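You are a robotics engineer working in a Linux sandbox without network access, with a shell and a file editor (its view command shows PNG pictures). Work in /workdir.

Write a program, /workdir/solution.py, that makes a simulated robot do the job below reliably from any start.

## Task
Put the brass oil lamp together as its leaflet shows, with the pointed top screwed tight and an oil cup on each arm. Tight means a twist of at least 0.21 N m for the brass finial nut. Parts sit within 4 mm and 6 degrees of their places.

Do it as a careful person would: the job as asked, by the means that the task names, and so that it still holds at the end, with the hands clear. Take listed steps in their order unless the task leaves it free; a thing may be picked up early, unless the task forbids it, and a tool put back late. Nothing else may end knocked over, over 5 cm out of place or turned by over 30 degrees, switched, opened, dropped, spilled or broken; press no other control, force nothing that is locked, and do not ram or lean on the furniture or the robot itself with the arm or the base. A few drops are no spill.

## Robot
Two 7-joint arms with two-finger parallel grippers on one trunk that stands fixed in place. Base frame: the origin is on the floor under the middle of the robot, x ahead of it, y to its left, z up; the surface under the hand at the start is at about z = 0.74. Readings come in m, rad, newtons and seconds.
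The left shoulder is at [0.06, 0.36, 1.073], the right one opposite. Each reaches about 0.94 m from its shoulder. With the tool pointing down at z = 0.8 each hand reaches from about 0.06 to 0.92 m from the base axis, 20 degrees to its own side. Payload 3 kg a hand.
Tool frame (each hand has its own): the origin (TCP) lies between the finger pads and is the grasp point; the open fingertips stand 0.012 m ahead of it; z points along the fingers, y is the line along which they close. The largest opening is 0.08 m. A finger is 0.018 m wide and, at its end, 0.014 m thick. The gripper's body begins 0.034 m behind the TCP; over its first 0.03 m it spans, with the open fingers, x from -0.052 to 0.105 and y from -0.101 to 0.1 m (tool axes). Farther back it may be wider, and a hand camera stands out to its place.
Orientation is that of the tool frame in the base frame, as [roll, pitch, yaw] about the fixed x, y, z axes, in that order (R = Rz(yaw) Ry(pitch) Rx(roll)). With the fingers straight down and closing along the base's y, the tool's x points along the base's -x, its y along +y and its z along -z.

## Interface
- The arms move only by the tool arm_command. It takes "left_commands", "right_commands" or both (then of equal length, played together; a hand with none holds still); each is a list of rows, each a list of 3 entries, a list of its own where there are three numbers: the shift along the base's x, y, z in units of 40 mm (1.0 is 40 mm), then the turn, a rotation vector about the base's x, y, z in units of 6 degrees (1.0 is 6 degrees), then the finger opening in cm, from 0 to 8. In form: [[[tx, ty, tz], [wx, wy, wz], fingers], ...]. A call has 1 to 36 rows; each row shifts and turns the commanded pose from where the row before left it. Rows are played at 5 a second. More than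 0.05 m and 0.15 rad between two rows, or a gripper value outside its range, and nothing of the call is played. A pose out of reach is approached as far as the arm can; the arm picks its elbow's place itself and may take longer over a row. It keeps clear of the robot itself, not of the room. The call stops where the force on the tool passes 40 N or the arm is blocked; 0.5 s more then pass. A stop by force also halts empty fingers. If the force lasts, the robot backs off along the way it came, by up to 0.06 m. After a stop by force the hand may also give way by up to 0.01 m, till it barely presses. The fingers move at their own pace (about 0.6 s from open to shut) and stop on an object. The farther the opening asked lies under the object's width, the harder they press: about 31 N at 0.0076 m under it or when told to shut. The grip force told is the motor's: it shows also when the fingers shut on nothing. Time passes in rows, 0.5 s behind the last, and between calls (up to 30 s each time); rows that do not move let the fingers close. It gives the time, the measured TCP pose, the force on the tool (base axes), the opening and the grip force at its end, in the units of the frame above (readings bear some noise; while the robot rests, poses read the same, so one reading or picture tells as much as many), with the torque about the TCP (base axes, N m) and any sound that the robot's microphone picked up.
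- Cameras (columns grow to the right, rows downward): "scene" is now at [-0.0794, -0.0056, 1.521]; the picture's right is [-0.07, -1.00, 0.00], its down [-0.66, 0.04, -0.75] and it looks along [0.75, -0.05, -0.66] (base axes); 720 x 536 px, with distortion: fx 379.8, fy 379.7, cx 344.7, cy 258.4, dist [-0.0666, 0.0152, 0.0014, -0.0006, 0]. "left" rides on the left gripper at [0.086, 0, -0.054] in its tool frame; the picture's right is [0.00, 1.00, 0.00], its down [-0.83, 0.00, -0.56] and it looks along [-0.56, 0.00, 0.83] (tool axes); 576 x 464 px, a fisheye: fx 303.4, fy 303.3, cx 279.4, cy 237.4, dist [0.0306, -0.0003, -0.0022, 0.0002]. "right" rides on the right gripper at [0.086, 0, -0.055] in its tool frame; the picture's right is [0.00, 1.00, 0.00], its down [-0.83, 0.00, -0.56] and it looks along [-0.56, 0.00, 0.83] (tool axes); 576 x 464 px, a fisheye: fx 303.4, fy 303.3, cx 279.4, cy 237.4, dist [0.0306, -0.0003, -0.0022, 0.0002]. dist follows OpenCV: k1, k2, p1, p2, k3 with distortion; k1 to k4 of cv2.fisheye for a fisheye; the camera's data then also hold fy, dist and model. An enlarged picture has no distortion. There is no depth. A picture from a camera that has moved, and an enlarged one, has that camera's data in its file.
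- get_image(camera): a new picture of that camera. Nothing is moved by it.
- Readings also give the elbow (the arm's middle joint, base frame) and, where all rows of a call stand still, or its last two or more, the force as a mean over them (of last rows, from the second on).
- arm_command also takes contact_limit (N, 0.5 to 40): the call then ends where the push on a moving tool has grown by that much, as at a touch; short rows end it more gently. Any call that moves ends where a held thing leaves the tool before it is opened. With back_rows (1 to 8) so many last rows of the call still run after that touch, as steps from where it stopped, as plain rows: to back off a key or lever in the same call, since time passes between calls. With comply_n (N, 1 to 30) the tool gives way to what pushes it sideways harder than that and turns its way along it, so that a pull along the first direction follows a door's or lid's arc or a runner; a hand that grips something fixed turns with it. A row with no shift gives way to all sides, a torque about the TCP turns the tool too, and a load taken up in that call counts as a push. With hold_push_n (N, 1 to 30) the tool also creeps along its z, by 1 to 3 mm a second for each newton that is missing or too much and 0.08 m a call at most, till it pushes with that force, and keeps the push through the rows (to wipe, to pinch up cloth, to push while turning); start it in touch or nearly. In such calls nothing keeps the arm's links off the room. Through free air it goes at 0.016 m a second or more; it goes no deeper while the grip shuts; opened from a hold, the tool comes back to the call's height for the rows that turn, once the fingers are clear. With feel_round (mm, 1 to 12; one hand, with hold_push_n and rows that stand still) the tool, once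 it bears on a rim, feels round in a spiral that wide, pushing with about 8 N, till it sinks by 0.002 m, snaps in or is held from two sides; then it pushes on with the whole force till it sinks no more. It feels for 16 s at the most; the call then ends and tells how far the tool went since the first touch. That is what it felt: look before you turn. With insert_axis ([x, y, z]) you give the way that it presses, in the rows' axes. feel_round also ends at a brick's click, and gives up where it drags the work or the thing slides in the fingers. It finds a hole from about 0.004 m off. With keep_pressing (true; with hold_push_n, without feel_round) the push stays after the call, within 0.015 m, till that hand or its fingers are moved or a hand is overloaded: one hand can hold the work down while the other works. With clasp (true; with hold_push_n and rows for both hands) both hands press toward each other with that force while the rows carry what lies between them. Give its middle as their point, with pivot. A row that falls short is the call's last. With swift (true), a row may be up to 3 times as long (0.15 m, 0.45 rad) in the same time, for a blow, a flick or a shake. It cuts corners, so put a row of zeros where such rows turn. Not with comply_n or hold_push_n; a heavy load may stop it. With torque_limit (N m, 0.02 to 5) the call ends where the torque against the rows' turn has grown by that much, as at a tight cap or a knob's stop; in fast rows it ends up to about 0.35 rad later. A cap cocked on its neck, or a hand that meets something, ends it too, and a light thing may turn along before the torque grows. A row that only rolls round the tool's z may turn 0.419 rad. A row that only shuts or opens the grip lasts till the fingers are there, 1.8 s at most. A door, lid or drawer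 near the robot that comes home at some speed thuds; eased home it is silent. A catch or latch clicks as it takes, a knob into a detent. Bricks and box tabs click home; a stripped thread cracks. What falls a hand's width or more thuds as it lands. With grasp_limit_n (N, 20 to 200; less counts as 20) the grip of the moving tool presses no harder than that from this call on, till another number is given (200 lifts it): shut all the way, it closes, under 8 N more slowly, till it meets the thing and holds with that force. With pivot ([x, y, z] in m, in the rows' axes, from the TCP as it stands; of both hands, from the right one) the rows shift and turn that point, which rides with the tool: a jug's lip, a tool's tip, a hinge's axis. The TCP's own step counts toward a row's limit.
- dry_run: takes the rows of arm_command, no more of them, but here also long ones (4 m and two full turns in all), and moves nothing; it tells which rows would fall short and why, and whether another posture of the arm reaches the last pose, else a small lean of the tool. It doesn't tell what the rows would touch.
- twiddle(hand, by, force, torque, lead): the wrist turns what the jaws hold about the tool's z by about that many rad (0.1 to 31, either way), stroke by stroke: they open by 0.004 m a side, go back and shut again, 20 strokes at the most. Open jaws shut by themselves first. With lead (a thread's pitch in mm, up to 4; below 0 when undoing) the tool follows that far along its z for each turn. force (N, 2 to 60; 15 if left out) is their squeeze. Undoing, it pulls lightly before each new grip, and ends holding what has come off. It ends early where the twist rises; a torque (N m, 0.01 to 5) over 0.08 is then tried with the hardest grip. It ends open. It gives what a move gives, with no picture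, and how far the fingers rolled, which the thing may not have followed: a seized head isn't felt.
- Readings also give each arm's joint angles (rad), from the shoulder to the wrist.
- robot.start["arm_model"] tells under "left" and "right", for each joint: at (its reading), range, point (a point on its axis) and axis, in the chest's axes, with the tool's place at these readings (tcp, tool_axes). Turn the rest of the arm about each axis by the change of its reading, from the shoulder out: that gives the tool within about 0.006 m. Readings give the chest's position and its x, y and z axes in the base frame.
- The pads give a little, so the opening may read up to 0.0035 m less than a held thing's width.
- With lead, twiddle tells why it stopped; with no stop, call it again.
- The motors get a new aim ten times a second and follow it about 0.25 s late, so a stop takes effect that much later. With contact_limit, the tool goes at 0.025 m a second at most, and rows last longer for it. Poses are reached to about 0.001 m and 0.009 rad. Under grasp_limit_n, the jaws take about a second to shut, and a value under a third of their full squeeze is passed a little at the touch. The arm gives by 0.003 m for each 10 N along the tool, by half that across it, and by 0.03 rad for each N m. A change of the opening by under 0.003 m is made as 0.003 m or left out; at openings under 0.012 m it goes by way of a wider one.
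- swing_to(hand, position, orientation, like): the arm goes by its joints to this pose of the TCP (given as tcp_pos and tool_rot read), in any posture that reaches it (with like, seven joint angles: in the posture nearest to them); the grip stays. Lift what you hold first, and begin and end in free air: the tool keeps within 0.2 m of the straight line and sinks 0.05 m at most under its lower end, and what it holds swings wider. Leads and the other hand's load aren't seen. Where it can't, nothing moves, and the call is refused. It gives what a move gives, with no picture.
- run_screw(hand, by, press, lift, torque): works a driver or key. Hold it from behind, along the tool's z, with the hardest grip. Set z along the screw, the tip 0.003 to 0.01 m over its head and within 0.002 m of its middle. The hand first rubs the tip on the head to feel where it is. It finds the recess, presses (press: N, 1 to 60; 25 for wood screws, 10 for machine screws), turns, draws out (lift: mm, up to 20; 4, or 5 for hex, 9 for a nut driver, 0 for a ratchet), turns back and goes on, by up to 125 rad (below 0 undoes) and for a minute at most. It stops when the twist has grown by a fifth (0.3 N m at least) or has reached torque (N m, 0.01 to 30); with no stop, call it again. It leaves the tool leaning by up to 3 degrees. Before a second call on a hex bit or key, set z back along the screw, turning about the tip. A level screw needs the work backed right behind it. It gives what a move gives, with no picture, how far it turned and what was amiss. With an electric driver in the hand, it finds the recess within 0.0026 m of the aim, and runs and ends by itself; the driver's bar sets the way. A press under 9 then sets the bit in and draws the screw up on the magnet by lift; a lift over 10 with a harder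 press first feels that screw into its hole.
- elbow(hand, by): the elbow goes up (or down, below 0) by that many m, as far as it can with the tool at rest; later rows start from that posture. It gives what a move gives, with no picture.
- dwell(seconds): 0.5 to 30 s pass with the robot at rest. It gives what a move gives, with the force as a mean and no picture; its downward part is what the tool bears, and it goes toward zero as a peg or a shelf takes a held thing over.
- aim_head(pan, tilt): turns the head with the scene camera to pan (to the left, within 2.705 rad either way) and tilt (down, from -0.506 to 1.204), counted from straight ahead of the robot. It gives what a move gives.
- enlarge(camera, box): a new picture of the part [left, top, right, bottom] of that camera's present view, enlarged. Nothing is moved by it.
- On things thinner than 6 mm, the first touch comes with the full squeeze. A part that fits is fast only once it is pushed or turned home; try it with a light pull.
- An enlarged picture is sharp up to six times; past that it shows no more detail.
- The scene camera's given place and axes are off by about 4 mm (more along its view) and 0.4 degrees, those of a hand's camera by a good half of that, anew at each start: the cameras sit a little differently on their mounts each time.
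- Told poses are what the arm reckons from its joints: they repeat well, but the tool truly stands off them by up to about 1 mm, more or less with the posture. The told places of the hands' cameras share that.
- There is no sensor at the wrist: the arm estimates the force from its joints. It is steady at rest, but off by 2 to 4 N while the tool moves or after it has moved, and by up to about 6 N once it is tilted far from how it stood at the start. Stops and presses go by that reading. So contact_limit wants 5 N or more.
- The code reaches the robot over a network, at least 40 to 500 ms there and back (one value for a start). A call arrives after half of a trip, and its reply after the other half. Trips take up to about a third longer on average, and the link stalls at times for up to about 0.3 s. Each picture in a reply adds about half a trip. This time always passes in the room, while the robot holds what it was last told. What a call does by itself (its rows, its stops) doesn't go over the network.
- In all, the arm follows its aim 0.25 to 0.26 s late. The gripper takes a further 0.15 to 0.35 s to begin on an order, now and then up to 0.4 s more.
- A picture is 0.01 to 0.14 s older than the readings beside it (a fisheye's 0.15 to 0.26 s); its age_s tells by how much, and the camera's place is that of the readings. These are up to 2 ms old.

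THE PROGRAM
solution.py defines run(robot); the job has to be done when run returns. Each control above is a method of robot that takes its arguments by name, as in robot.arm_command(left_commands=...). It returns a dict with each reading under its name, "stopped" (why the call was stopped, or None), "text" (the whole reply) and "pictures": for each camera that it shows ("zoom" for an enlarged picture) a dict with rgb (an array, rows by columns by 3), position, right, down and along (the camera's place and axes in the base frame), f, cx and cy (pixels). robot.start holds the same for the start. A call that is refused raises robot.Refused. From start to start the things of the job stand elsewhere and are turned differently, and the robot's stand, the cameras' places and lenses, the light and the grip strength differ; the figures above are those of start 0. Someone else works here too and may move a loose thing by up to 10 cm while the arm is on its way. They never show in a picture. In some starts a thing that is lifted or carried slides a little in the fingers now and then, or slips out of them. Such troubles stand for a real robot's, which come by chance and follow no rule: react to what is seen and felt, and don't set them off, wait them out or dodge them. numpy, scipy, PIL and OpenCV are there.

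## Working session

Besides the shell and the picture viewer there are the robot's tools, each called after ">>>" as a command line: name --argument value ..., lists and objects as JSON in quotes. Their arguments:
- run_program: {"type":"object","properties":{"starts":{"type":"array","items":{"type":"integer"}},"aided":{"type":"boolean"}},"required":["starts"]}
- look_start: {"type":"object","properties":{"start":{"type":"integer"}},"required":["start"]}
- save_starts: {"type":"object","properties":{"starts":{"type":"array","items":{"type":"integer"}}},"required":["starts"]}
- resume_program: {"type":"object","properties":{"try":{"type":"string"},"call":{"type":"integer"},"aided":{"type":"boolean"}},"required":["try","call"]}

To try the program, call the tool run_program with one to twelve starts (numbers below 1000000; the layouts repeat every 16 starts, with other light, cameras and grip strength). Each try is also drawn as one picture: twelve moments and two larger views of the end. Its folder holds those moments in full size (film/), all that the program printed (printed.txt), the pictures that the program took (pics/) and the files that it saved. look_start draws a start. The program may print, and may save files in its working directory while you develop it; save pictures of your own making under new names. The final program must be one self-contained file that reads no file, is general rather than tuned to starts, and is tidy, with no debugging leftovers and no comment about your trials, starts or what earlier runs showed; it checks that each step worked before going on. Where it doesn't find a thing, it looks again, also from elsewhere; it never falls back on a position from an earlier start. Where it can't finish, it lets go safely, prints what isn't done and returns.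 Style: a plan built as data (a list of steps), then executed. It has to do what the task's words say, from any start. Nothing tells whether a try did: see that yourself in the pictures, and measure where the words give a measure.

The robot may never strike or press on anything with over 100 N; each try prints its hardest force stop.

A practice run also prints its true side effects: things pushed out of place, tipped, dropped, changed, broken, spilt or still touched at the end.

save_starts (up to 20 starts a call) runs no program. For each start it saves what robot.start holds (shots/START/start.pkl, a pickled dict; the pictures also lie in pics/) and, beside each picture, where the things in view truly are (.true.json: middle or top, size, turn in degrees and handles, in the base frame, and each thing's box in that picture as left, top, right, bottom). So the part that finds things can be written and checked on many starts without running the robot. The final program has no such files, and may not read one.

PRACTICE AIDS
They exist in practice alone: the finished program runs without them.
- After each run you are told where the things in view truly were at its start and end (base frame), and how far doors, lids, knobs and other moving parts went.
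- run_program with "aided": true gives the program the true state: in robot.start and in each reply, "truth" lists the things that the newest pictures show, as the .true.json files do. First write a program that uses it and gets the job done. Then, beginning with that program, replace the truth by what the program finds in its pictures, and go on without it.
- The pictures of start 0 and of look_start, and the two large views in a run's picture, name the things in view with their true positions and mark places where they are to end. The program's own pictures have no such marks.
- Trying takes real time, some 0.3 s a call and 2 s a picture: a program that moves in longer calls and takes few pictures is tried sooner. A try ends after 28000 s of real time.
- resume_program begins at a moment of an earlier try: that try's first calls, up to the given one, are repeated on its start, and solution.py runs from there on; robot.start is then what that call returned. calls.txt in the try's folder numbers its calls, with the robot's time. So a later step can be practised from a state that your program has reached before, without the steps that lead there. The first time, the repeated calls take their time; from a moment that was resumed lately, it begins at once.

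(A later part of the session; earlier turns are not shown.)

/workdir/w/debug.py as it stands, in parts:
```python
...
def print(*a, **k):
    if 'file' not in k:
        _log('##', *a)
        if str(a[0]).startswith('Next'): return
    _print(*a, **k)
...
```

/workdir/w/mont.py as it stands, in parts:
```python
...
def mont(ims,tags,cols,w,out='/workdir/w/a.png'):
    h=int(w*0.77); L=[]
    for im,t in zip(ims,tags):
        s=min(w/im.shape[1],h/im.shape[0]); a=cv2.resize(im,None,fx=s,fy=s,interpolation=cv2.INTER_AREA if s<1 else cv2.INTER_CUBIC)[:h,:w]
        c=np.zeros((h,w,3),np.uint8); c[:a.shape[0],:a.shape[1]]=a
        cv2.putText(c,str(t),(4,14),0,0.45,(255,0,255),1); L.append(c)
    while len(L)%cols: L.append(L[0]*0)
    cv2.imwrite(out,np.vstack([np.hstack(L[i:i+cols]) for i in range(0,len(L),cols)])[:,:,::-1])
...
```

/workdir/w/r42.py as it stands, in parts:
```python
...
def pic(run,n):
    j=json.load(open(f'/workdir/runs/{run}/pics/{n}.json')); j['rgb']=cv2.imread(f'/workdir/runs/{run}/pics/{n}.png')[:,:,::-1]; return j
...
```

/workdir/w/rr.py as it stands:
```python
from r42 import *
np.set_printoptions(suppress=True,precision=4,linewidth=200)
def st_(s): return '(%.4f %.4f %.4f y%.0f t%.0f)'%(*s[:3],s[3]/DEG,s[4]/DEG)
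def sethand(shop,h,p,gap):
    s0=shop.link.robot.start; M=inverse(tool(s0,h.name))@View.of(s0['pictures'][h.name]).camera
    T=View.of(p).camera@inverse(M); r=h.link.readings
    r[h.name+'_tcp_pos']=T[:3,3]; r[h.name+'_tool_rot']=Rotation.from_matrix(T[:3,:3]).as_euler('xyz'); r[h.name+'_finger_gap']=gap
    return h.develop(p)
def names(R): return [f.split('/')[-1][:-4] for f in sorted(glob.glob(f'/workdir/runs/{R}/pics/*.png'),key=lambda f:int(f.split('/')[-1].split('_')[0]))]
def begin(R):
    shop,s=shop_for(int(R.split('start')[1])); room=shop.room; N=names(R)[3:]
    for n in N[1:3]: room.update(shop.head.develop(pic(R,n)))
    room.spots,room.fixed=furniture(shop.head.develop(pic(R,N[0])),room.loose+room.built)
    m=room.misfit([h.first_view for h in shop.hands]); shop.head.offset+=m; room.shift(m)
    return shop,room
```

>>> run_program --starts '[9008,9009,9010,9011,9012,9013,9014,9015,9016,9017,9018,9019]'

```text
start 9008: the program ran to its end; ended at 921 s after 338 calls; force stops 0; side effects: none; picture: runs/054_start9008/film.png
truly, at the start (base frame, m): brass lamp foot middle [0.765, -0.045, 0.859], turned 180.0 degrees; brass bell collar middle [0.699, 0.067, 0.753], turned 27.0 degrees; brass drip dish middle [0.831, 0.13, 0.753], turned -160.0 degrees; brass vase stem middle [0.592, 0.187, 0.765], turned -59.0 degrees; copper ball bead middle [0.86, 0.305, 0.753], turned -3.0 degrees; five-armed brass bracket middle [0.775, -0.241, 0.752], turned -25.0 degrees; copper reel stem middle [0.549, 0.253, 0.756], turned 105.0 degrees; brass oil cup middle [0.61, -0.003, 0.755], turned -160.0 degrees; brass oil cup middle [0.555, -0.342, 0.755], turned 90.0 degrees; brass oil cup middle [0.549, -0.123, 0.755], turned 147.0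 degrees; brass oil cup middle [0.616, -0.492, 0.755], turned -25.0 degrees; brass oil cup middle [0.729, -0.399, 0.755], turned 37.0 degrees; brass finial nut middle [0.562, 0.325, 0.752], turned 144.0 degrees; drilled cup rail middle [0.62, -0.231, 0.747], turned -90.0 degrees
truly, at the end (base frame, m): brass lamp foot middle [0.685, 0.107, 0.859], turned -178.0 degrees; brass drip dish middle [0.686, 0.107, 0.821], turned -178.0 degrees; brass vase stem middle [0.685, 0.108, 0.859], turned -83.0 degrees; copper ball bead middle [0.685, 0.108, 0.897], turned -27.0 degrees; five-armed brass bracket middle [0.687, 0.114, 0.922], turned -10.0 degrees; copper reel stem middle [0.686, 0.107, 0.95], turned 96.0 degrees; brass oil cup middle [0.747, 0.115, 0.926], turned 50.0 degrees; brass oil cup middle [0.713, 0.051, 0.926], turned -150.0 degrees; brass oil cup middle [0.697, 0.168, 0.926], turned -168.0 degrees; brass oil cup middle [0.64, 0.064, 0.926], turned 31.0 degrees; brass oil cup middle [0.632, 0.137, 0.926], turned 141.0 degrees; brass finial nut middle [0.685, 0.107, 0.992], turned -12.0 degrees
Next: find the lamp's foot.
Next: put the bell collar on the rod.
Next: put the drip dish on the rod.
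Next: put the vase stem on the rod.
Next: put the ball bead on the rod.
Next: draw the lamp within easy reach.
Next: put the bracket on the rod.
Next: put the reel stem on the rod.
Next: put the finial on the rod.
Next: screw the finial tight.
Next: put oil cup 1 on its arm.
Next: put oil cup 2 on its arm.
Next: put oil cup 3 on its arm.
Next: put oil cup 4 on its arm.
Next: put oil cup 5 on its arm.
Next: stand back and check the lamp.
The lamp is assembled.

start 9009: the program ran to its end; ended at 1065 s after 367 calls; force stops 0; side effects: none; picture: runs/054_start9009/film.png
truly, at the start (base frame, m): brass lamp foot middle [0.765, -0.045, 0.859], turned 180.0 degrees; brass bell collar middle [0.656, 0.246, 0.753], turned 101.0 degrees; brass drip dish middle [0.708, 0.107, 0.753], turned 173.0 degrees; brass vase stem middle [0.681, 0.318, 0.765], turned 48.0 degrees; copper ball bead middle [0.669, 0.006, 0.753], turned -92.0 degrees; five-armed brass bracket middle [0.837, -0.305, 0.752], turned -173.0 degrees; copper reel stem middle [0.875, 0.041, 0.756], turned -26.0 degrees; brass oil cup middle [0.573, 0.028, 0.755], turned -89.0 degrees; brass oil cup middle [0.725, -0.171, 0.755], turned -155.0 degrees; brass oil cup middle [0.721, -0.317, 0.755], turned 79.0 degrees; brass oil cup middle [0.546, -0.198, 0.755], turned -120.0 degrees; brass oil cup middle [0.628, -0.459, 0.755], turned -153.0 degrees; brass finial nut middle [0.82, 0.223, 0.752], turned 78.0 degrees; drilled cup rail middle [0.62, -0.231, 0.747], turned -90.0 degrees
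truly, at the end (base frame, m): brass lamp foot middle [0.695, 0.0, 0.859], turned 177.0 degrees; brass bell collar middle [0.695, 0.0, 0.795], turned 74.0 degrees; brass drip dish middle [0.695, -0.001, 0.821], turned 140.0 degrees; brass vase stem middle [0.695, 0.0, 0.859], turned 27.0 degrees; copper ball bead middle [0.695, 0.0, 0.897], turned -92.0 degrees; five-armed brass bracket middle [0.694, -0.006, 0.922], turned 173.0 degrees; copper reel stem middle [0.694, 0.0, 0.95], turned 25.0 degrees; brass oil cup middle [0.738, 0.045, 0.926], turned -180.0 degrees; brass oil cup middle [0.688, -0.062, 0.926], turned -80.0 degrees; brass oil cup middle [0.665, 0.055, 0.926], turned 123.0 degrees; brass oil cup middle [0.751, -0.027, 0.926], turned -145.0 degrees; brass oil cup middle [0.634, -0.011, 0.926], turned -94.0 degrees; brass finial nut middle [0.695, 0.0, 0.992], turned 96.0 degrees
Next: find the lamp's foot.
Next: put the bell collar on the rod.
Next: put the drip dish on the rod.
Next: put the vase stem on the rod.
Next: put the ball bead on the rod.
Next: draw the lamp within easy reach.
Next: put the bracket on the rod.
Setback: the fingers did not get hold of the bracket.
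Next: put the bracket on the rod.
Next: put the reel stem on the rod.
Next: put the finial on the rod.
Next: screw the finial tight.
Next: put oil cup 1 on its arm.
Next: put oil cup 2 on its arm.
Next: put oil cup 3 on its arm.
Next: put oil cup 4 on its arm.
Next: put oil cup 5 on its arm.
Next: stand back and check the lamp.
The lamp is assembled.

start 9010: the program ran to its end; ended at 1257 s after 442 calls; force stops 0; side effects: none; picture: runs/054_start9010/film.png
truly, at the start (base frame, m): brass lamp foot middle [0.793, -0.156, 0.859], turned 135.0 degrees; brass bell collar middle [0.413, 0.009, 0.753], turned 126.0 degrees; brass drip dish middle [0.747, 0.081, 0.753], turned 55.0 degrees; brass vase stem middle [0.502, -0.103, 0.765], turned 166.0 degrees; copper ball bead middle [0.628, -0.185, 0.753], turned -16.0 degrees; five-armed brass bracket middle [0.918, -0.284, 0.752], turned 64.0 degrees; copper reel stem middle [0.604, -0.086, 0.756], turned 130.0 degrees; brass oil cup middle [0.78, -0.426, 0.755], turned -119.0 degrees; brass oil cup middle [0.686, -0.365, 0.755], turned 15.0 degrees; brass oil cup middle [0.814, -0.361, 0.758], turned -135.0 degrees; brass oil cup middle [0.648, -0.298, 0.755], turned -70.0 degrees; brass oil cup middle [0.838, -0.481, 0.755], turned 16.0 degrees; brass finial nut middle [0.638, 0.232, 0.752], turned 135.0 degrees; drilled cup rail middle [0.814, -0.361, 0.747], turned -45.0 degrees
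truly, at the end (base frame, m): brass lamp foot middle [0.709, -0.13, 0.859], turned 153.0 degrees; brass bell collar middle [0.709, -0.13, 0.795], turned 132.0 degrees; brass drip dish middle [0.709, -0.13, 0.821], turned 71.0 degrees; brass vase stem middle [0.708, -0.129, 0.859], turned 166.0 degrees; copper ball bead middle [0.708, -0.129, 0.897], turned -38.0 degrees; five-armed brass bracket middle [0.703, -0.132, 0.922], turned 115.0 degrees; copper reel stem middle [0.709, -0.13, 0.95], turned 122.0 degrees; brass oil cup middle [0.716, -0.191, 0.926], turned 135.0 degrees; brass oil cup middle [0.739, -0.076, 0.926], turned -45.0 degrees; brass oil cup middle [0.667, -0.084, 0.926], turned -165.0 degrees; brass oil cup middle [0.769, -0.142, 0.926], turned -100.0 degrees; brass oil cup middle [0.653, -0.156, 0.926], turned 31.0 degrees; brass finial nut middle [0.709, -0.13, 0.992], turned 99.0 degrees
Next: find the lamp's foot.
Next: put the bell collar on the rod.
Next: put the drip dish on the rod.
Next: put the vase stem on the rod.
Next: put the ball bead on the rod.
Next: draw the lamp within easy reach.
Next: put the bracket on the rod.
Next: put the reel stem on the rod.
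Next: put the finial on the rod.
Next: screw the finial tight.
Next: put oil cup 1 on its arm.
Next: put oil cup 2 on its arm.
Next: put oil cup 3 on its arm.
Next: put oil cup 4 on its arm.
Next: put oil cup 5 on its arm.
Next: stand back and check the lamp.
The lamp is assembled.

start 9011: the program ran to its end; ended at 1001 s after 336 calls; force stops 0; side effects: none; picture: runs/054_start9011/film.png
truly, at the start (base frame, m): brass lamp foot middle [0.794, -0.063, 0.859], turned -174.0 degrees; brass bell collar middle [0.551, -0.005, 0.753], turned 16.0 degrees; brass drip dish middle [0.782, 0.113, 0.753], turned 60.0 degrees; brass vase stem middle [0.653, 0.258, 0.765], turned -46.0 degrees; copper ball bead middle [0.786, 0.249, 0.753], turned -13.0 degrees; five-armed brass bracket middle [0.845, -0.272, 0.752], turned 101.0 degrees; copper reel stem middle [0.622, 0.116, 0.756], turned 163.0 degrees; brass oil cup middle [0.556, -0.111, 0.755], turned -98.0 degrees; brass oil cup middle [0.668, -0.462, 0.755], turned 86.0 degrees; brass oil cup middle [0.631, 0.013, 0.755], turned 28.0 degrees; brass oil cup middle [0.553, -0.386, 0.755], turned -87.0 degrees; brass oil cup middle [0.548, -0.18, 0.755], turned 60.0 degrees; brass finial nut middle [0.654, 0.185, 0.752], turned 176.0 degrees; drilled cup rail middle [0.62, -0.231, 0.747], turned -90.0 degrees; oil lamp leaflet middle [1.069, -0.184, 0.873], turned -91.0 degrees
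truly, at the end (base frame, m): brass lamp foot middle [0.745, -0.092, 0.859], turned -177.0 degrees; brass bell collar middle [0.746, -0.092, 0.795], turned 16.0 degrees; brass drip dish middle [0.746, -0.093, 0.821], turned 67.0 degrees; brass vase stem middle [0.745, -0.093, 0.859], turned -37.0 degrees; copper ball bead middle [0.745, -0.093, 0.897], turned -35.0 degrees; five-armed brass bracket middle [0.745, -0.099, 0.922], turned 180.0 degrees; copper reel stem middle [0.745, -0.093, 0.95], turned 149.0 degrees; brass oil cup middle [0.686, -0.112, 0.926], turned -113.0 degrees; brass oil cup middle [0.804, -0.112, 0.926], turned 131.0 degrees; brass oil cup middle [0.782, -0.042, 0.926], turned -16.0 degrees; brass oil cup middle [0.709, -0.043, 0.926], turned -27.0 degrees; brass oil cup middle [0.745, -0.155, 0.926], turned 127.0 degrees; brass finial nut middle [0.745, -0.092, 0.992], turned 101.0 degrees
Next: find the lamp's foot.
Next: put the bell collar on the rod.
Next: put the drip dish on the rod.
Next: put the vase stem on the rod.
Next: put the ball bead on the rod.
Next: draw the lamp within easy reach.
Next: put the bracket on the rod.
Next: put the reel stem on the rod.
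Next: put the finial on the rod.
Next: screw the finial tight.
Next: put oil cup 1 on its arm.
Next: put oil cup 2 on its arm.
Next: put oil cup 3 on its arm.
Next: put oil cup 4 on its arm.
Next: put oil cup 5 on its arm.
Next: stand back and check the lamp.
The lamp is assembled.

start 9012: the program ran to its end; ended at 862 s after 313 calls; force stops 0; side effects: none; picture: runs/054_start9012/film.png
truly, at the start (base frame, m): brass lamp foot middle [0.8, -0.068, 0.859], turned -87.0 degrees; brass bell collar middle [0.731, 0.056, 0.753], turned 44.0 degrees; brass drip dish middle [0.87, 0.107, 0.753], turned 31.0 degrees; brass vase stem middle [0.781, 0.267, 0.765], turned 104.0 degrees; copper ball bead middle [0.571, -0.036, 0.753], turned 160.0 degrees; five-armed brass bracket middle [0.763, -0.312, 0.752], turned -121.0 degrees; copper reel stem middle [0.565, 0.287, 0.756], turned -60.0 degrees; brass oil cup middle [0.588, 0.094, 0.755], turned 10.0 degrees; brass oil cup middle [0.61, -0.168, 0.758], turned -179.0 degrees; brass oil cup middle [0.541, -0.191, 0.755], turned -179.0 degrees; brass oil cup middle [0.558, -0.449, 0.755], turned -170.0 degrees; brass oil cup middle [0.712, -0.458, 0.755], turned -84.0 degrees; brass finial nut middle [0.713, 0.235, 0.752], turned 111.0 degrees; drilled cup rail middle [0.611, -0.24, 0.747], turned -89.0 degrees
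truly, at the end (base frame, m): brass lamp foot middle [0.672, -0.009, 0.859], turned -88.0 degrees; brass bell collar middle [0.672, -0.009, 0.795], turned 34.0 degrees; brass drip dish middle [0.672, -0.009, 0.821], turned 19.0 degrees; brass vase stem middle [0.671, -0.009, 0.859], turned 64.0 degrees; copper ball bead middle [0.671, -0.01, 0.897], turned 151.0 degrees; five-armed brass bracket middle [0.678, -0.012, 0.922], turned -108.0 degrees; copper reel stem middle [0.671, -0.01, 0.95], turned -75.0 degrees; brass oil cup middle [0.635, 0.041, 0.926], turned -4.0 degrees; brass oil cup middle [0.672, -0.071, 0.926], turned 50.0 degrees; brass oil cup middle [0.708, 0.04, 0.926], turned -74.0 degrees; brass oil cup middle [0.731, -0.029, 0.926], turned -170.0 degrees; brass oil cup middle [0.613, -0.029, 0.926], turned -55.0 degrees; brass finial nut middle [0.672, -0.009, 0.992], turned 67.0 degrees
Next: find the lamp's foot.
Next: put the bell collar on the rod.
Next: put the drip dish on the rod.
Next: put the vase stem on the rod.
Next: put the ball bead on the rod.
Next: draw the lamp within easy reach.
Next: put the bracket on the rod.
Next: put the reel stem on the rod.
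Next: put the finial on the rod.
Next: screw the finial tight.
Next: put oil cup 1 on its arm.
Next: put oil cup 2 on its arm.
Next: put oil cup 3 on its arm.
Next: put oil cup 4 on its arm.
Next: put oil cup 5 on its arm.
Next: stand back and check the lamp.
The lamp is assembled.

start 9013: the program ran to its end; ended at 965 s after 358 calls; force stops 0; side effects: none; picture: runs/054_start9013/film.png
truly, at the start (base frame, m): brass lamp foot middle [0.75, -0.057, 0.859], turned -69.0 degrees; brass bell collar middle [0.79, 0.375, 0.753], turned -15.0 degrees; brass drip dish middle [0.838, 0.216, 0.753], turned 93.0 degrees; brass vase stem middle [0.606, 0.027, 0.765], turned 65.0 degrees; copper ball bead middle [0.687, 0.288, 0.753], turned -52.0 degrees; five-armed brass bracket middle [0.755, -0.263, 0.752], turned 27.0 degrees; copper reel stem middle [0.586, 0.295, 0.756], turned -34.0 degrees; brass oil cup middle [0.73, 0.118, 0.755], turned 148.0 degrees; brass oil cup middle [0.555, -0.215, 0.755], turned 167.0 degrees; brass oil cup middle [0.542, -0.043, 0.755], turned 141.0 degrees; brass oil cup middle [0.778, -0.461, 0.755], turned 167.0 degrees; brass oil cup middle [0.657, -0.481, 0.755], turned 36.0 degrees; brass finial nut middle [0.562, 0.226, 0.752], turned -147.0 degrees; drilled cup rail middle [0.62, -0.181, 0.747], turned -90.0 degrees
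truly, at the end (base frame, m): brass lamp foot middle [0.736, -0.084, 0.859], turned -71.0 degrees; brass bell collar middle [0.735, -0.084, 0.795], turned 72.0 degrees; brass drip dish middle [0.736, -0.083, 0.821], turned 63.0 degrees; brass vase stem middle [0.735, -0.084, 0.859], turned 51.0 degrees; copper ball bead middle [0.736, -0.084, 0.897], turned 36.0 degrees; five-armed brass bracket middle [0.733, -0.078, 0.922], turned 36.0 degrees; copper reel stem middle [0.736, -0.083, 0.95], turned -84.0 degrees; brass oil cup middle [0.773, -0.032, 0.926], turned 89.0 degrees; brass oil cup middle [0.736, -0.145, 0.926], turned -118.0 degrees; brass oil cup middle [0.699, -0.033, 0.926], turned 123.0 degrees; brass oil cup middle [0.795, -0.102, 0.926], turned 167.0 degrees; brass oil cup middle [0.677, -0.103, 0.926], turned 66.0 degrees; brass finial nut middle [0.736, -0.084, 0.992], turned 139.0 degrees
Next: find the lamp's foot.
Next: put the bell collar on the rod.
Next: put the drip dish on the rod.
Next: put the vase stem on the rod.
Next: put the ball bead on the rod.
Next: draw the lamp within easy reach.
Next: put the bracket on the rod.
Next: put the reel stem on the rod.
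Setback: the fingers did not get hold of the reel stem.
Next: put the reel stem on the rod.
Next: put the finial on the rod.
Next: screw the finial tight.
Next: put oil cup 1 on its arm.
Next: put oil cup 2 on its arm.
Next: put oil cup 3 on its arm.
Next: put oil cup 4 on its arm.
Setback: the oil cup slipped out of the fingers.
Next: put oil cup 4 on its arm.
Next: put oil cup 5 on its arm.
Next: stand back and check the lamp.
The lamp is assembled.

start 9014: the program ran to its end; ended at 1195 s after 386 calls; force stops 0; side effects: none; picture: runs/054_start9014/film.png
truly, at the start (base frame, m): brass lamp foot middle [0.749, -0.069, 0.859], turned 169.0 degrees; brass bell collar middle [0.55, -0.128, 0.753], turned 158.0 degrees; brass drip dish middle [0.754, 0.114, 0.753], turned 107.0 degrees; brass vase stem middle [0.617, 0.006, 0.765], turned -17.0 degrees; copper ball bead middle [0.756, 0.24, 0.753], turned -73.0 degrees; five-armed brass bracket middle [0.812, -0.282, 0.752], turned -117.0 degrees; copper reel stem middle [0.691, 0.247, 0.756], turned 5.0 degrees; brass oil cup middle [0.577, 0.119, 0.755], turned -31.0 degrees; brass oil cup middle [0.66, -0.485, 0.755], turned 92.0 degrees; brass oil cup middle [0.85, -0.454, 0.755], turned -52.0 degrees; brass oil cup middle [0.551, -0.342, 0.755], turned 73.0 degrees; brass oil cup middle [0.548, -0.22, 0.755], turned 126.0 degrees; brass finial nut middle [0.858, 0.24, 0.752], turned 78.0 degrees; drilled cup rail middle [0.62, -0.281, 0.747], turned -90.0 degrees
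truly, at the end (base frame, m): brass lamp foot middle [0.677, -0.026, 0.859], turned 166.0 degrees; brass bell collar middle [0.677, -0.026, 0.795], turned -10.0 degrees; brass drip dish middle [0.677, -0.026, 0.821], turned 97.0 degrees; brass vase stem middle [0.677, -0.026, 0.859], turned -38.0 degrees; copper ball bead middle [0.677, -0.026, 0.897], turned 7.0 degrees; five-armed brass bracket middle [0.684, -0.027, 0.922], turned -96.0 degrees; copper reel stem middle [0.677, -0.026, 0.95], turned -42.0 degrees; brass oil cup middle [0.631, 0.016, 0.926], turned -46.0 degrees; brass oil cup middle [0.69, -0.086, 0.926], turned 108.0 degrees; brass oil cup middle [0.624, -0.057, 0.926], turned -17.0 degrees; brass oil cup middle [0.739, -0.032, 0.926], turned 88.0 degrees; brass oil cup middle [0.702, 0.031, 0.926], turned -69.0 degrees; brass finial nut middle [0.677, -0.026, 0.992], turned -29.0 degrees
Next: find the lamp's foot.
Next: put the bell collar on the rod.
Next: put the drip dish on the rod.
Next: put the vase stem on the rod.
Next: put the ball bead on the rod.
Setback: the ball bead slipped out of the fingers.
Next: put the ball bead on the rod.
Next: draw the lamp within easy reach.
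Next: put the bracket on the rod.
Next: put the reel stem on the rod.
Next: put the finial on the rod.
Next: screw the finial tight.
Next: put oil cup 1 on its arm.
Next: put oil cup 2 on its arm.
Next: put oil cup 3 on its arm.
Next: put oil cup 4 on its arm.
Next: put oil cup 5 on its arm.
Next: stand back and check the lamp.
The lamp is assembled.

start 9015: the program ran to its end; ended at 878 s after 321 calls; force stops 0; side effects: none; picture: runs/054_start9015/film.png
truly, at the start (base frame, m): brass lamp foot middle [0.753, 0.053, 0.859], turned -160.0 degrees; brass bell collar middle [0.798, 0.426, 0.753], turned 60.0 degrees; brass drip dish middle [0.701, 0.23, 0.753], turned -100.0 degrees; brass vase stem middle [0.586, 0.304, 0.765], turned -73.0 degrees; copper ball bead middle [0.587, 0.11, 0.753], turned 86.0 degrees; five-armed brass bracket middle [0.817, -0.154, 0.752], turned -91.0 degrees; copper reel stem middle [0.707, 0.38, 0.756], turned 132.0 degrees; brass oil cup middle [0.557, -0.031, 0.755], turned -179.0 degrees; brass oil cup middle [0.551, -0.197, 0.755], turned 24.0 degrees; brass oil cup middle [0.642, -0.404, 0.755], turned -172.0 degrees; brass oil cup middle [0.623, -0.202, 0.758], turned 180.0 degrees; brass oil cup middle [0.792, -0.331, 0.755], turned 168.0 degrees; brass finial nut middle [0.943, 0.28, 0.752], turned 78.0 degrees; drilled cup rail middle [0.623, -0.13, 0.747], turned -90.0 degrees
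truly, at the end (base frame, m): brass lamp foot middle [0.702, 0.101, 0.859], turned -162.0 degrees; brass bell collar middle [0.701, 0.1, 0.795], turned 21.0 degrees; brass drip dish middle [0.702, 0.1, 0.821], turned -160.0 degrees; brass vase stem middle [0.701, 0.101, 0.859], turned -86.0 degrees; copper ball bead middle [0.701, 0.101, 0.897], turned 85.0 degrees; five-armed brass bracket middle [0.708, 0.101, 0.922], turned -84.0 degrees; copper reel stem middle [0.702, 0.101, 0.95], turned 81.0 degrees; brass oil cup middle [0.763, 0.108, 0.926], turned 151.0 degrees; brass oil cup middle [0.727, 0.044, 0.926], turned 115.0 degrees; brass oil cup middle [0.648, 0.131, 0.926], turned 144.0 degrees; brass oil cup middle [0.715, 0.162, 0.926], turned 119.0 degrees; brass oil cup middle [0.656, 0.059, 0.926], turned -162.0 degrees; brass finial nut middle [0.702, 0.101, 0.992], turned 138.0 degrees
Next: find the lamp's foot.
Next: put the bell collar on the rod.
Next: put the drip dish on the rod.
Next: put the vase stem on the rod.
Next: put the ball bead on the rod.
Next: draw the lamp within easy reach.
Next: put the bracket on the rod.
Next: put the reel stem on the rod.
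Next: put the finial on the rod.
Next: screw the finial tight.
Next: put oil cup 1 on its arm.
Next: put oil cup 2 on its arm.
Next: put oil cup 3 on its arm.
Next: put oil cup 4 on its arm.
Next: put oil cup 5 on its arm.
Next: stand back and check the lamp.
The lamp is assembled.

start 9016: the program ran to its end; ended at 920 s after 333 calls; force stops 0; side effects: none; picture: runs/054_start9016/film.png
truly, at the start (base frame, m): brass lamp foot middle [0.78, -0.029, 0.859], turned 96.0 degrees; brass bell collar middle [0.714, 0.295, 0.753], turned -7.0 degrees; brass drip dish middle [0.904, 0.14, 0.753], turned -168.0 degrees; brass vase stem middle [0.735, 0.193, 0.765], turned 124.0 degrees; copper ball bead middle [0.565, 0.162, 0.753], turned 61.0 degrees; five-armed brass bracket middle [0.754, -0.235, 0.752], turned 36.0 degrees; copper reel stem middle [0.539, -0.003, 0.756], turned -17.0 degrees; brass oil cup middle [0.78, -0.382, 0.755], turned -87.0 degrees; brass oil cup middle [0.633, 0.046, 0.755], turned -113.0 degrees; brass oil cup middle [0.558, -0.425, 0.755], turned 95.0 degrees; brass oil cup middle [0.582, -0.502, 0.755], turned 31.0 degrees; brass oil cup middle [0.688, -0.48, 0.755], turned 99.0 degrees; brass finial nut middle [0.763, 0.107, 0.752], turned -109.0 degrees; drilled cup rail middle [0.62, -0.281, 0.747], turned -90.0 degrees
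truly, at the end (base frame, m): brass lamp foot middle [0.71, -0.052, 0.859], turned 97.0 degrees; brass bell collar middle [0.71, -0.052, 0.795], turned -36.0 degrees; brass drip dish middle [0.71, -0.053, 0.821], turned 144.0 degrees; brass vase stem middle [0.709, -0.053, 0.859], turned 113.0 degrees; copper ball bead middle [0.709, -0.053, 0.897], turned 24.0 degrees; five-armed brass bracket middle [0.703, -0.055, 0.922], turned 112.0 degrees; copper reel stem middle [0.709, -0.053, 0.95], turned -9.0 degrees; brass oil cup middle [0.652, -0.076, 0.926], turned -71.0 degrees; brass oil cup middle [0.743, 0.0, 0.926], turned -173.0 degrees; brass oil cup middle [0.769, -0.068, 0.926], turned 93.0 degrees; brass oil cup middle [0.669, -0.005, 0.926], turned 45.0 degrees; brass oil cup middle [0.714, -0.114, 0.926], turned 69.0 degrees; brass finial nut middle [0.71, -0.052, 0.992], turned -157.0 degrees
Next: find the lamp's foot.
Next: put the bell collar on the rod.
Next: put the drip dish on the rod.
Next: put the vase stem on the rod.
Next: put the ball bead on the rod.
Next: draw the lamp within easy reach.
Next: put the bracket on the rod.
Next: put the reel stem on the rod.
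Next: put the finial on the rod.
Next: screw the finial tight.
Next: put oil cup 1 on its arm.
Next: put oil cup 2 on its arm.
Next: put oil cup 3 on its arm.
Next: put oil cup 4 on its arm.
Next: put oil cup 5 on its arm.
Next: stand back and check the lamp.
The lamp is assembled.

start 9017: the program ran to its end; ended at 975 s after 334 calls; force stops 0; side effects: none; picture: runs/054_start9017/film.png
truly, at the start (base frame, m): brass lamp foot middle [0.748, 0.014, 0.859], turned -1.0 degrees; brass bell collar middle [0.671, 0.266, 0.753], turned -14.0 degrees; brass drip dish middle [0.787, 0.207, 0.753], turned 168.0 degrees; brass vase stem middle [0.59, 0.161, 0.765], turned -1.0 degrees; copper ball bead middle [0.946, 0.388, 0.753], turned 162.0 degrees; five-armed brass bracket middle [0.747, -0.25, 0.752], turned -179.0 degrees; copper reel stem middle [0.684, 0.396, 0.756], turned -152.0 degrees; brass oil cup middle [0.559, -0.191, 0.755], turned -80.0 degrees; brass oil cup middle [0.574, 0.097, 0.755], turned -78.0 degrees; brass oil cup middle [0.551, -0.275, 0.755], turned 167.0 degrees; brass oil cup middle [0.776, -0.116, 0.755], turned 27.0 degrees; brass oil cup middle [0.697, -0.119, 0.755], turned 110.0 degrees; brass finial nut middle [0.741, 0.317, 0.752], turned 128.0 degrees; drilled cup rail middle [0.62, -0.131, 0.747], turned -90.0 degrees; oil lamp leaflet middle [1.047, -0.139, 0.873], turned -75.0 degrees
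truly, at the end (base frame, m): brass lamp foot middle [0.705, 0.12, 0.859], turned 1.0 degrees; brass drip dish middle [0.704, 0.12, 0.821], turned 159.0 degrees; brass vase stem middle [0.705, 0.121, 0.859], turned 7.0 degrees; copper ball bead middle [0.705, 0.121, 0.897], turned -143.0 degrees; five-armed brass bracket middle [0.709, 0.115, 0.922], turned -145.0 degrees; copper reel stem middle [0.705, 0.12, 0.95], turned 178.0 degrees; brass oil cup middle [0.742, 0.07, 0.926], turned -95.0 degrees; brass oil cup middle [0.765, 0.139, 0.926], turned -152.0 degrees; brass oil cup middle [0.646, 0.14, 0.926], turned -177.0 degrees; brass oil cup middle [0.668, 0.071, 0.926], turned 27.0 degrees; brass oil cup middle [0.706, 0.183, 0.926], turned 28.0 degrees; brass finial nut middle [0.705, 0.12, 0.992], turned 133.0 degrees
Next: find the lamp's foot.
Next: put the bell collar on the rod.
Next: put the drip dish on the rod.
Next: put the vase stem on the rod.
Next: put the ball bead on the rod.
Next: draw the lamp within easy reach.
Next: put the bracket on the rod.
Next: put the reel stem on the rod.
Next: put the finial on the rod.
Next: screw the finial tight.
Next: put oil cup 1 on its arm.
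Next: put oil cup 2 on its arm.
Next: put oil cup 3 on its arm.
Next: put oil cup 4 on its arm.
Next: put oil cup 5 on its arm.
Next: stand back and check the lamp.
The lamp is assembled.

start 9018: the program ran to its end; ended at 1292 s after 404 calls; force stops 0; side effects: none; picture: runs/054_start9018/film.png
truly, at the start (base frame, m): brass lamp foot middle [0.76, -0.094, 0.859], turned -177.0 degrees; brass bell collar middle [0.681, 0.274, 0.753], turned 115.0 degrees; brass drip dish middle [0.848, 0.086, 0.753], turned -94.0 degrees; brass vase stem middle [0.621, 0.055, 0.765], turned 138.0 degrees; copper ball bead middle [0.886, 0.21, 0.753], turned -52.0 degrees; five-armed brass bracket middle [0.854, -0.279, 0.752], turned 78.0 degrees; copper reel stem middle [0.743, 0.178, 0.756], turned 152.0 degrees; brass oil cup middle [0.549, -0.124, 0.755], turned -101.0 degrees; brass oil cup middle [0.543, -0.369, 0.755], turned 65.0 degrees; brass oil cup middle [0.584, -0.529, 0.755], turned 40.0 degrees; brass oil cup middle [0.73, -0.523, 0.755], turned -117.0 degrees; brass oil cup middle [0.691, -0.389, 0.755], turned 174.0 degrees; brass finial nut middle [0.631, 0.168, 0.752], turned -150.0 degrees; drilled cup rail middle [0.62, -0.281, 0.747], turned -90.0 degrees
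truly, at the end (base frame, m): brass lamp foot middle [0.678, -0.031, 0.859], turned -175.0 degrees; brass bell collar middle [0.678, -0.03, 0.795], turned 128.0 degrees; brass drip dish middle [0.678, -0.03, 0.821], turned -143.0 degrees; brass vase stem middle [0.678, -0.03, 0.859], turned 37.0 degrees; copper ball bead middle [0.678, -0.03, 0.897], turned -97.0 degrees; five-armed brass bracket middle [0.673, -0.034, 0.922], turned 128.0 degrees; copper reel stem middle [0.677, -0.03, 0.95], turned 122.0 degrees; brass oil cup middle [0.695, 0.03, 0.926], turned 154.0 degrees; brass oil cup middle [0.74, -0.029, 0.926], turned 77.0 degrees; brass oil cup middle [0.699, -0.088, 0.926], turned -5.0 degrees; brass oil cup middle [0.629, -0.068, 0.926], turned -58.0 degrees; brass oil cup middle [0.627, 0.005, 0.926], turned -82.0 degrees; brass finial nut middle [0.678, -0.031, 0.992], turned -50.0 degrees
Next: find the lamp's foot.
Next: put the bell collar on the rod.
Setback: the bell collar slipped out of the fingers.
Next: put the bell collar on the rod.
Next: put the drip dish on the rod.
Next: put the vase stem on the rod.
Setback: the vase stem slipped out of the fingers.
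Next: put the vase stem on the rod.
Next: put the ball bead on the rod.
Next: draw the lamp within easy reach.
Next: put the bracket on the rod.
Next: put the reel stem on the rod.
Next: put the finial on the rod.
Next: screw the finial tight.
Next: put oil cup 1 on its arm.
Next: put oil cup 2 on its arm.
Next: put oil cup 3 on its arm.
Next: put oil cup 4 on its arm.
Next: put oil cup 5 on its arm.
Next: stand back and check the lamp.
The lamp is assembled.

start 9019: the program ran to its end; ended at 955 s after 324 calls; force stops 0; side effects: none; picture: runs/054_start9019/film.png
truly, at the start (base frame, m): brass lamp foot middle [0.754, 0.064, 0.859], turned 173.0 degrees; brass bell collar middle [0.55, 0.095, 0.753], turned 93.0 degrees; brass drip dish middle [0.918, 0.229, 0.753], turned -106.0 degrees; brass vase stem middle [0.652, 0.179, 0.765], turned -144.0 degrees; copper ball bead middle [0.726, 0.218, 0.753], turned -56.0 degrees; five-armed brass bracket middle [0.739, -0.113, 0.752], turned 3.0 degrees; copper reel stem middle [0.664, 0.296, 0.756], turned -46.0 degrees; brass oil cup middle [0.623, 0.021, 0.758], turned -179.0 degrees; brass oil cup middle [0.638, 0.095, 0.755], turned 12.0 degrees; brass oil cup middle [0.55, 0.003, 0.755], turned -33.0 degrees; brass oil cup middle [0.754, -0.309, 0.755], turned 92.0 degrees; brass oil cup middle [0.543, -0.283, 0.755], turned -67.0 degrees; brass finial nut middle [0.74, 0.428, 0.752], turned -158.0 degrees; drilled cup rail middle [0.626, -0.123, 0.747], turned -89.0 degrees
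truly, at the end (base frame, m): brass lamp foot middle [0.708, 0.195, 0.859], turned 174.0 degrees; brass drip dish middle [0.708, 0.195, 0.821], turned -134.0 degrees; brass vase stem middle [0.708, 0.196, 0.859], turned -146.0 degrees; copper ball bead middle [0.708, 0.196, 0.897], turned -74.0 degrees; five-armed brass bracket middle [0.707, 0.201, 0.922], turned 9.0 degrees; copper reel stem middle [0.708, 0.195, 0.95], turned -70.0 degrees; brass oil cup middle [0.763, 0.223, 0.926], turned -89.0 degrees; brass oil cup middle [0.698, 0.257, 0.926], turned -78.0 degrees; brass oil cup middle [0.751, 0.151, 0.926], turned -18.0 degrees; brass oil cup middle [0.68, 0.14, 0.926], turned 137.0 degrees; brass oil cup middle [0.646, 0.206, 0.926], turned -52.0 degrees; brass finial nut middle [0.708, 0.195, 0.992], turned 21.0 degrees
Next: find the lamp's foot.
Next: put the bell collar on the rod.
Next: put the drip dish on the rod.
Next: put the vase stem on the rod.
Next: put the ball bead on the rod.
Next: draw the lamp within easy reach.
Next: put the bracket on the rod.
Next: put the reel stem on the rod.
Next: put the finial on the rod.
Next: screw the finial tight.
Next: put oil cup 1 on its arm.
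Next: put oil cup 2 on its arm.
Next: put oil cup 3 on its arm.
Next: put oil cup 4 on its arm.
Next: put oil cup 5 on its arm.
Next: stand back and check the lamp.
The lamp is assembled.
```

```bash
cd /workdir/w; cmp ../solution.py final_054.py && echo same; python3 - <<'E'
from rr import *
ims=[];T=[]
for s in range(9008,9020):
    R=f'054_start{s}'; n=names(R)[-3]; ims.append(pic(R,n)['rgb']); T.append(f'{s} {n}')
mont(ims,T,4,400)
for s in (9018,9009,9013): print(s,names(f'054_start{s}')[:75])
E
```

```text
same
9018 ['000_scene', '000_left', '000_right', '010_scene', '011_zoom', '012_zoom', '016_left', '023_left', '032_scene', '033_zoom', '034_zoom', '035_zoom', '039_left', '042_left', '049_left', '053_left', '057_left', '060_left', '070_left', '074_left', '080_left', '085_left', '088_left', '092_left', '101_left', '103_left', '109_left', '117_scene', '118_zoom', '119_zoom', '120_zoom', '123_left', '129_left', '136_left', '140_left', '146_left', '153_left', '155_left', '161_left', '164_left', '167_left', '170_left', '178_left', '181_left', '187_left', '191_left', '194_left', '198_left', '208_left', '210_left', '217_left', '222_right', '228_right', '232_right', '235_right', '238_right', '247_right', '252_left', '257_left', '261_left', '265_left', '269_left', '272_left', '277_left', '283_right', '288_right', '295_right', '297_right', '303_right', '309_right', '313_right', '318_right', '322_right', '326_right', '329_right']
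9009 ['000_scene', '000_left', '000_right', '008_scene', '009_zoom', '010_zoom', '015_right', '023_right', '027_right', '031_right', '034_right', '043_right', '052_left', '059_left', '064_left', '067_left', '071_left', '080_left', '085_left', '091_left', '094_left', '098_left', '101_left', '110_left', '112_left', '118_left', '121_left', '125_left', '128_left', '136_left', '139_left', '145_left', '149_left', '154_left', '160_left', '166_right', '173_right', '176_right', '186_scene', '187_zoom', '188_zoom', '189_zoom', '191_right', '197_right', '200_right', '203_right', '206_right', '212_right', '217_left', '223_left', '226_left', '229_left', '232_left', '238_left', '240_left', '246_left', '252_left', '256_left', '261_left', '267_left', '270_left', '275_left', '279_left', '282_left', '285_left', '291_left', '293_left', '313_left', '318_right', '324_right', '328_right', '333_right', '336_right', '342_right', '346_right']
9013 ['000_scene', '000_left', '000_right', '008_scene', '009_zoom', '010_zoom', '014_left', '020_left', '025_left', '029_left', '032_left', '041_left', '047_left', '053_left', '058_left', '062_left', '065_left', '075_left', '080_left', '086_left', '090_left', '094_left', '097_left', '106_left', '109_left', '115_left', '119_left', '122_left', '125_left', '134_left', '137_left', '143_left', '150_right', '156_right', '159_right', '162_right', '165_right', '171_right', '174_right', '184_scene', '185_zoom', '186_zoom', '187_zoom', '189_left', '195_left', '198_left', '201_left', '204_left', '210_left', '212_left', '218_left', '223_left', '226_left', '231_left', '234_left', '237_left', '241_left', '246_left', '251_right', '293_right', '298_left', '304_left', '308_left', '313_left', '318_right', '323_right', '326_right', '331_right', '334_right', '339_right', '342_right',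 '347_right', '349_right', '360_scene', '361_zoom']
```

View /workdir/w/a.png

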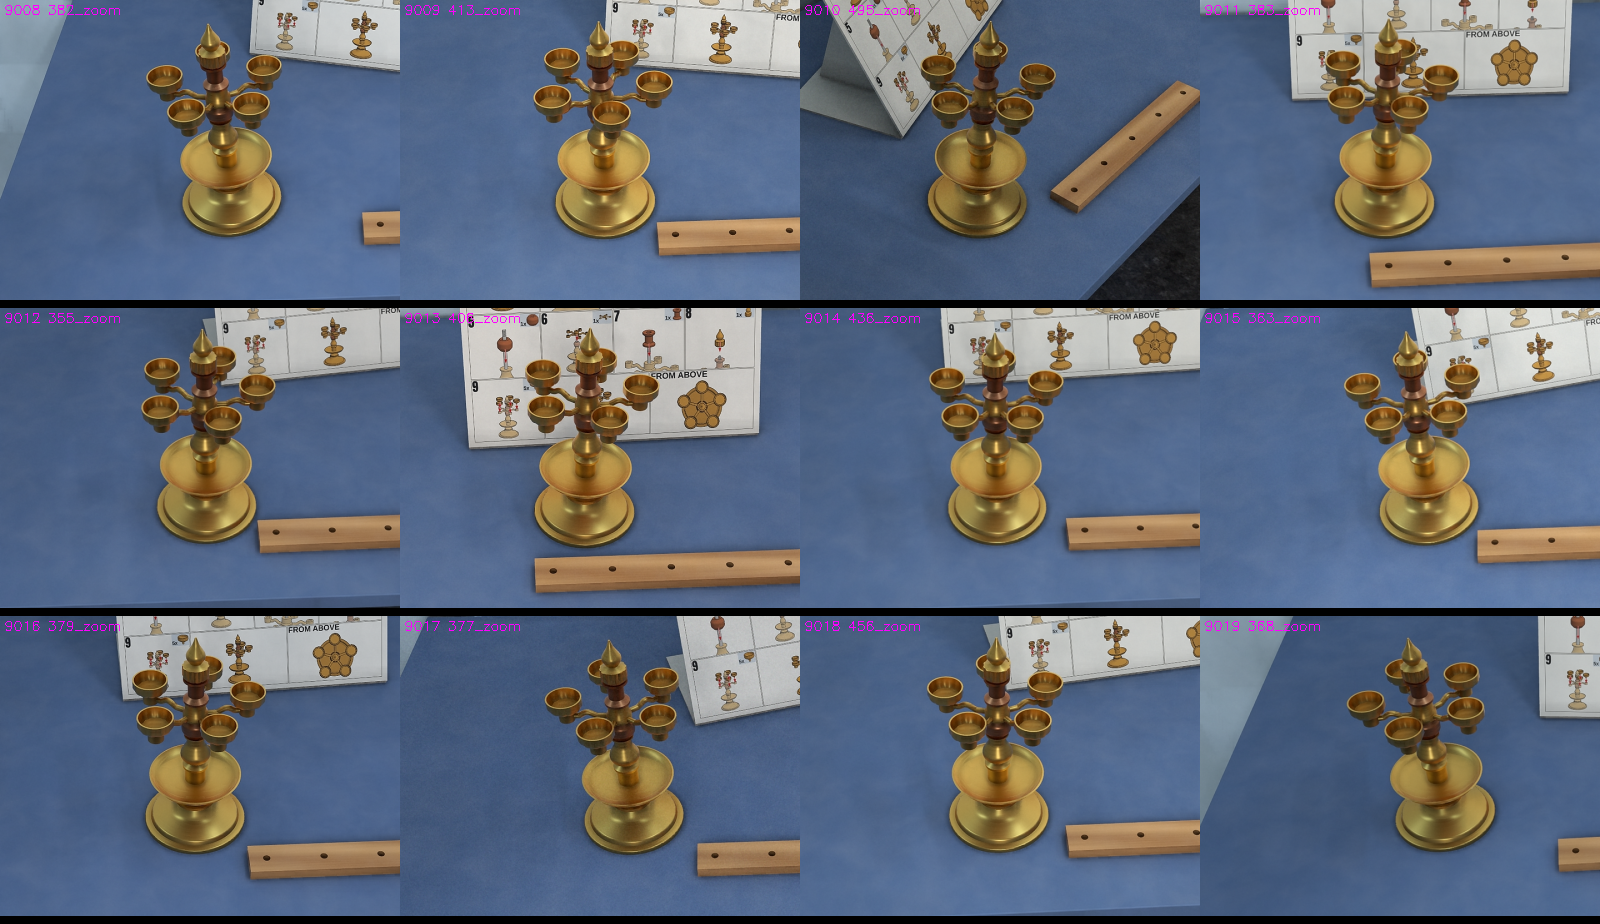

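```bash
cd /workdir/w; python3 - <<'E'
from rr import *
L=[(9018,n) for n in ('016_left','023_left','034_zoom','042_left','049_left')]+[(9009,n) for n in ('010_zoom','176_right','189_zoom','191_right','197_right')]+[(9013,n) for n in ('009_zoom','174_right','186_zoom','189_left','195_left')]
mont([pic(f'054_start{s}',n)['rgb'] for s,n in L],[f'{s} {n}' for s,n in L],5,340)
E
sed -n 10,28p ../runs/054_start9018/calls.txt | tr '\n' ';'
```

```text
10 20.6 s enlarge;11 32.8 s arm_command;12 33.2 s get_image;13 38.3 s arm_command;14 41.9 s arm_command;15 44.0 s arm_command;16 46.7 s arm_command;17 47.1 s get_image;18 49.2 s arm_command;19 51.2 s arm_command;20 55.7 s arm_command;21 57.1 s elbow;22 58.6 s swing_to;23 60.0 s aim_head;24 60.4 s get_image;25 61.0 s enlarge;26 61.7 s enlarge;27 65.8 s enlarge;28 76.7 s arm_command;
```

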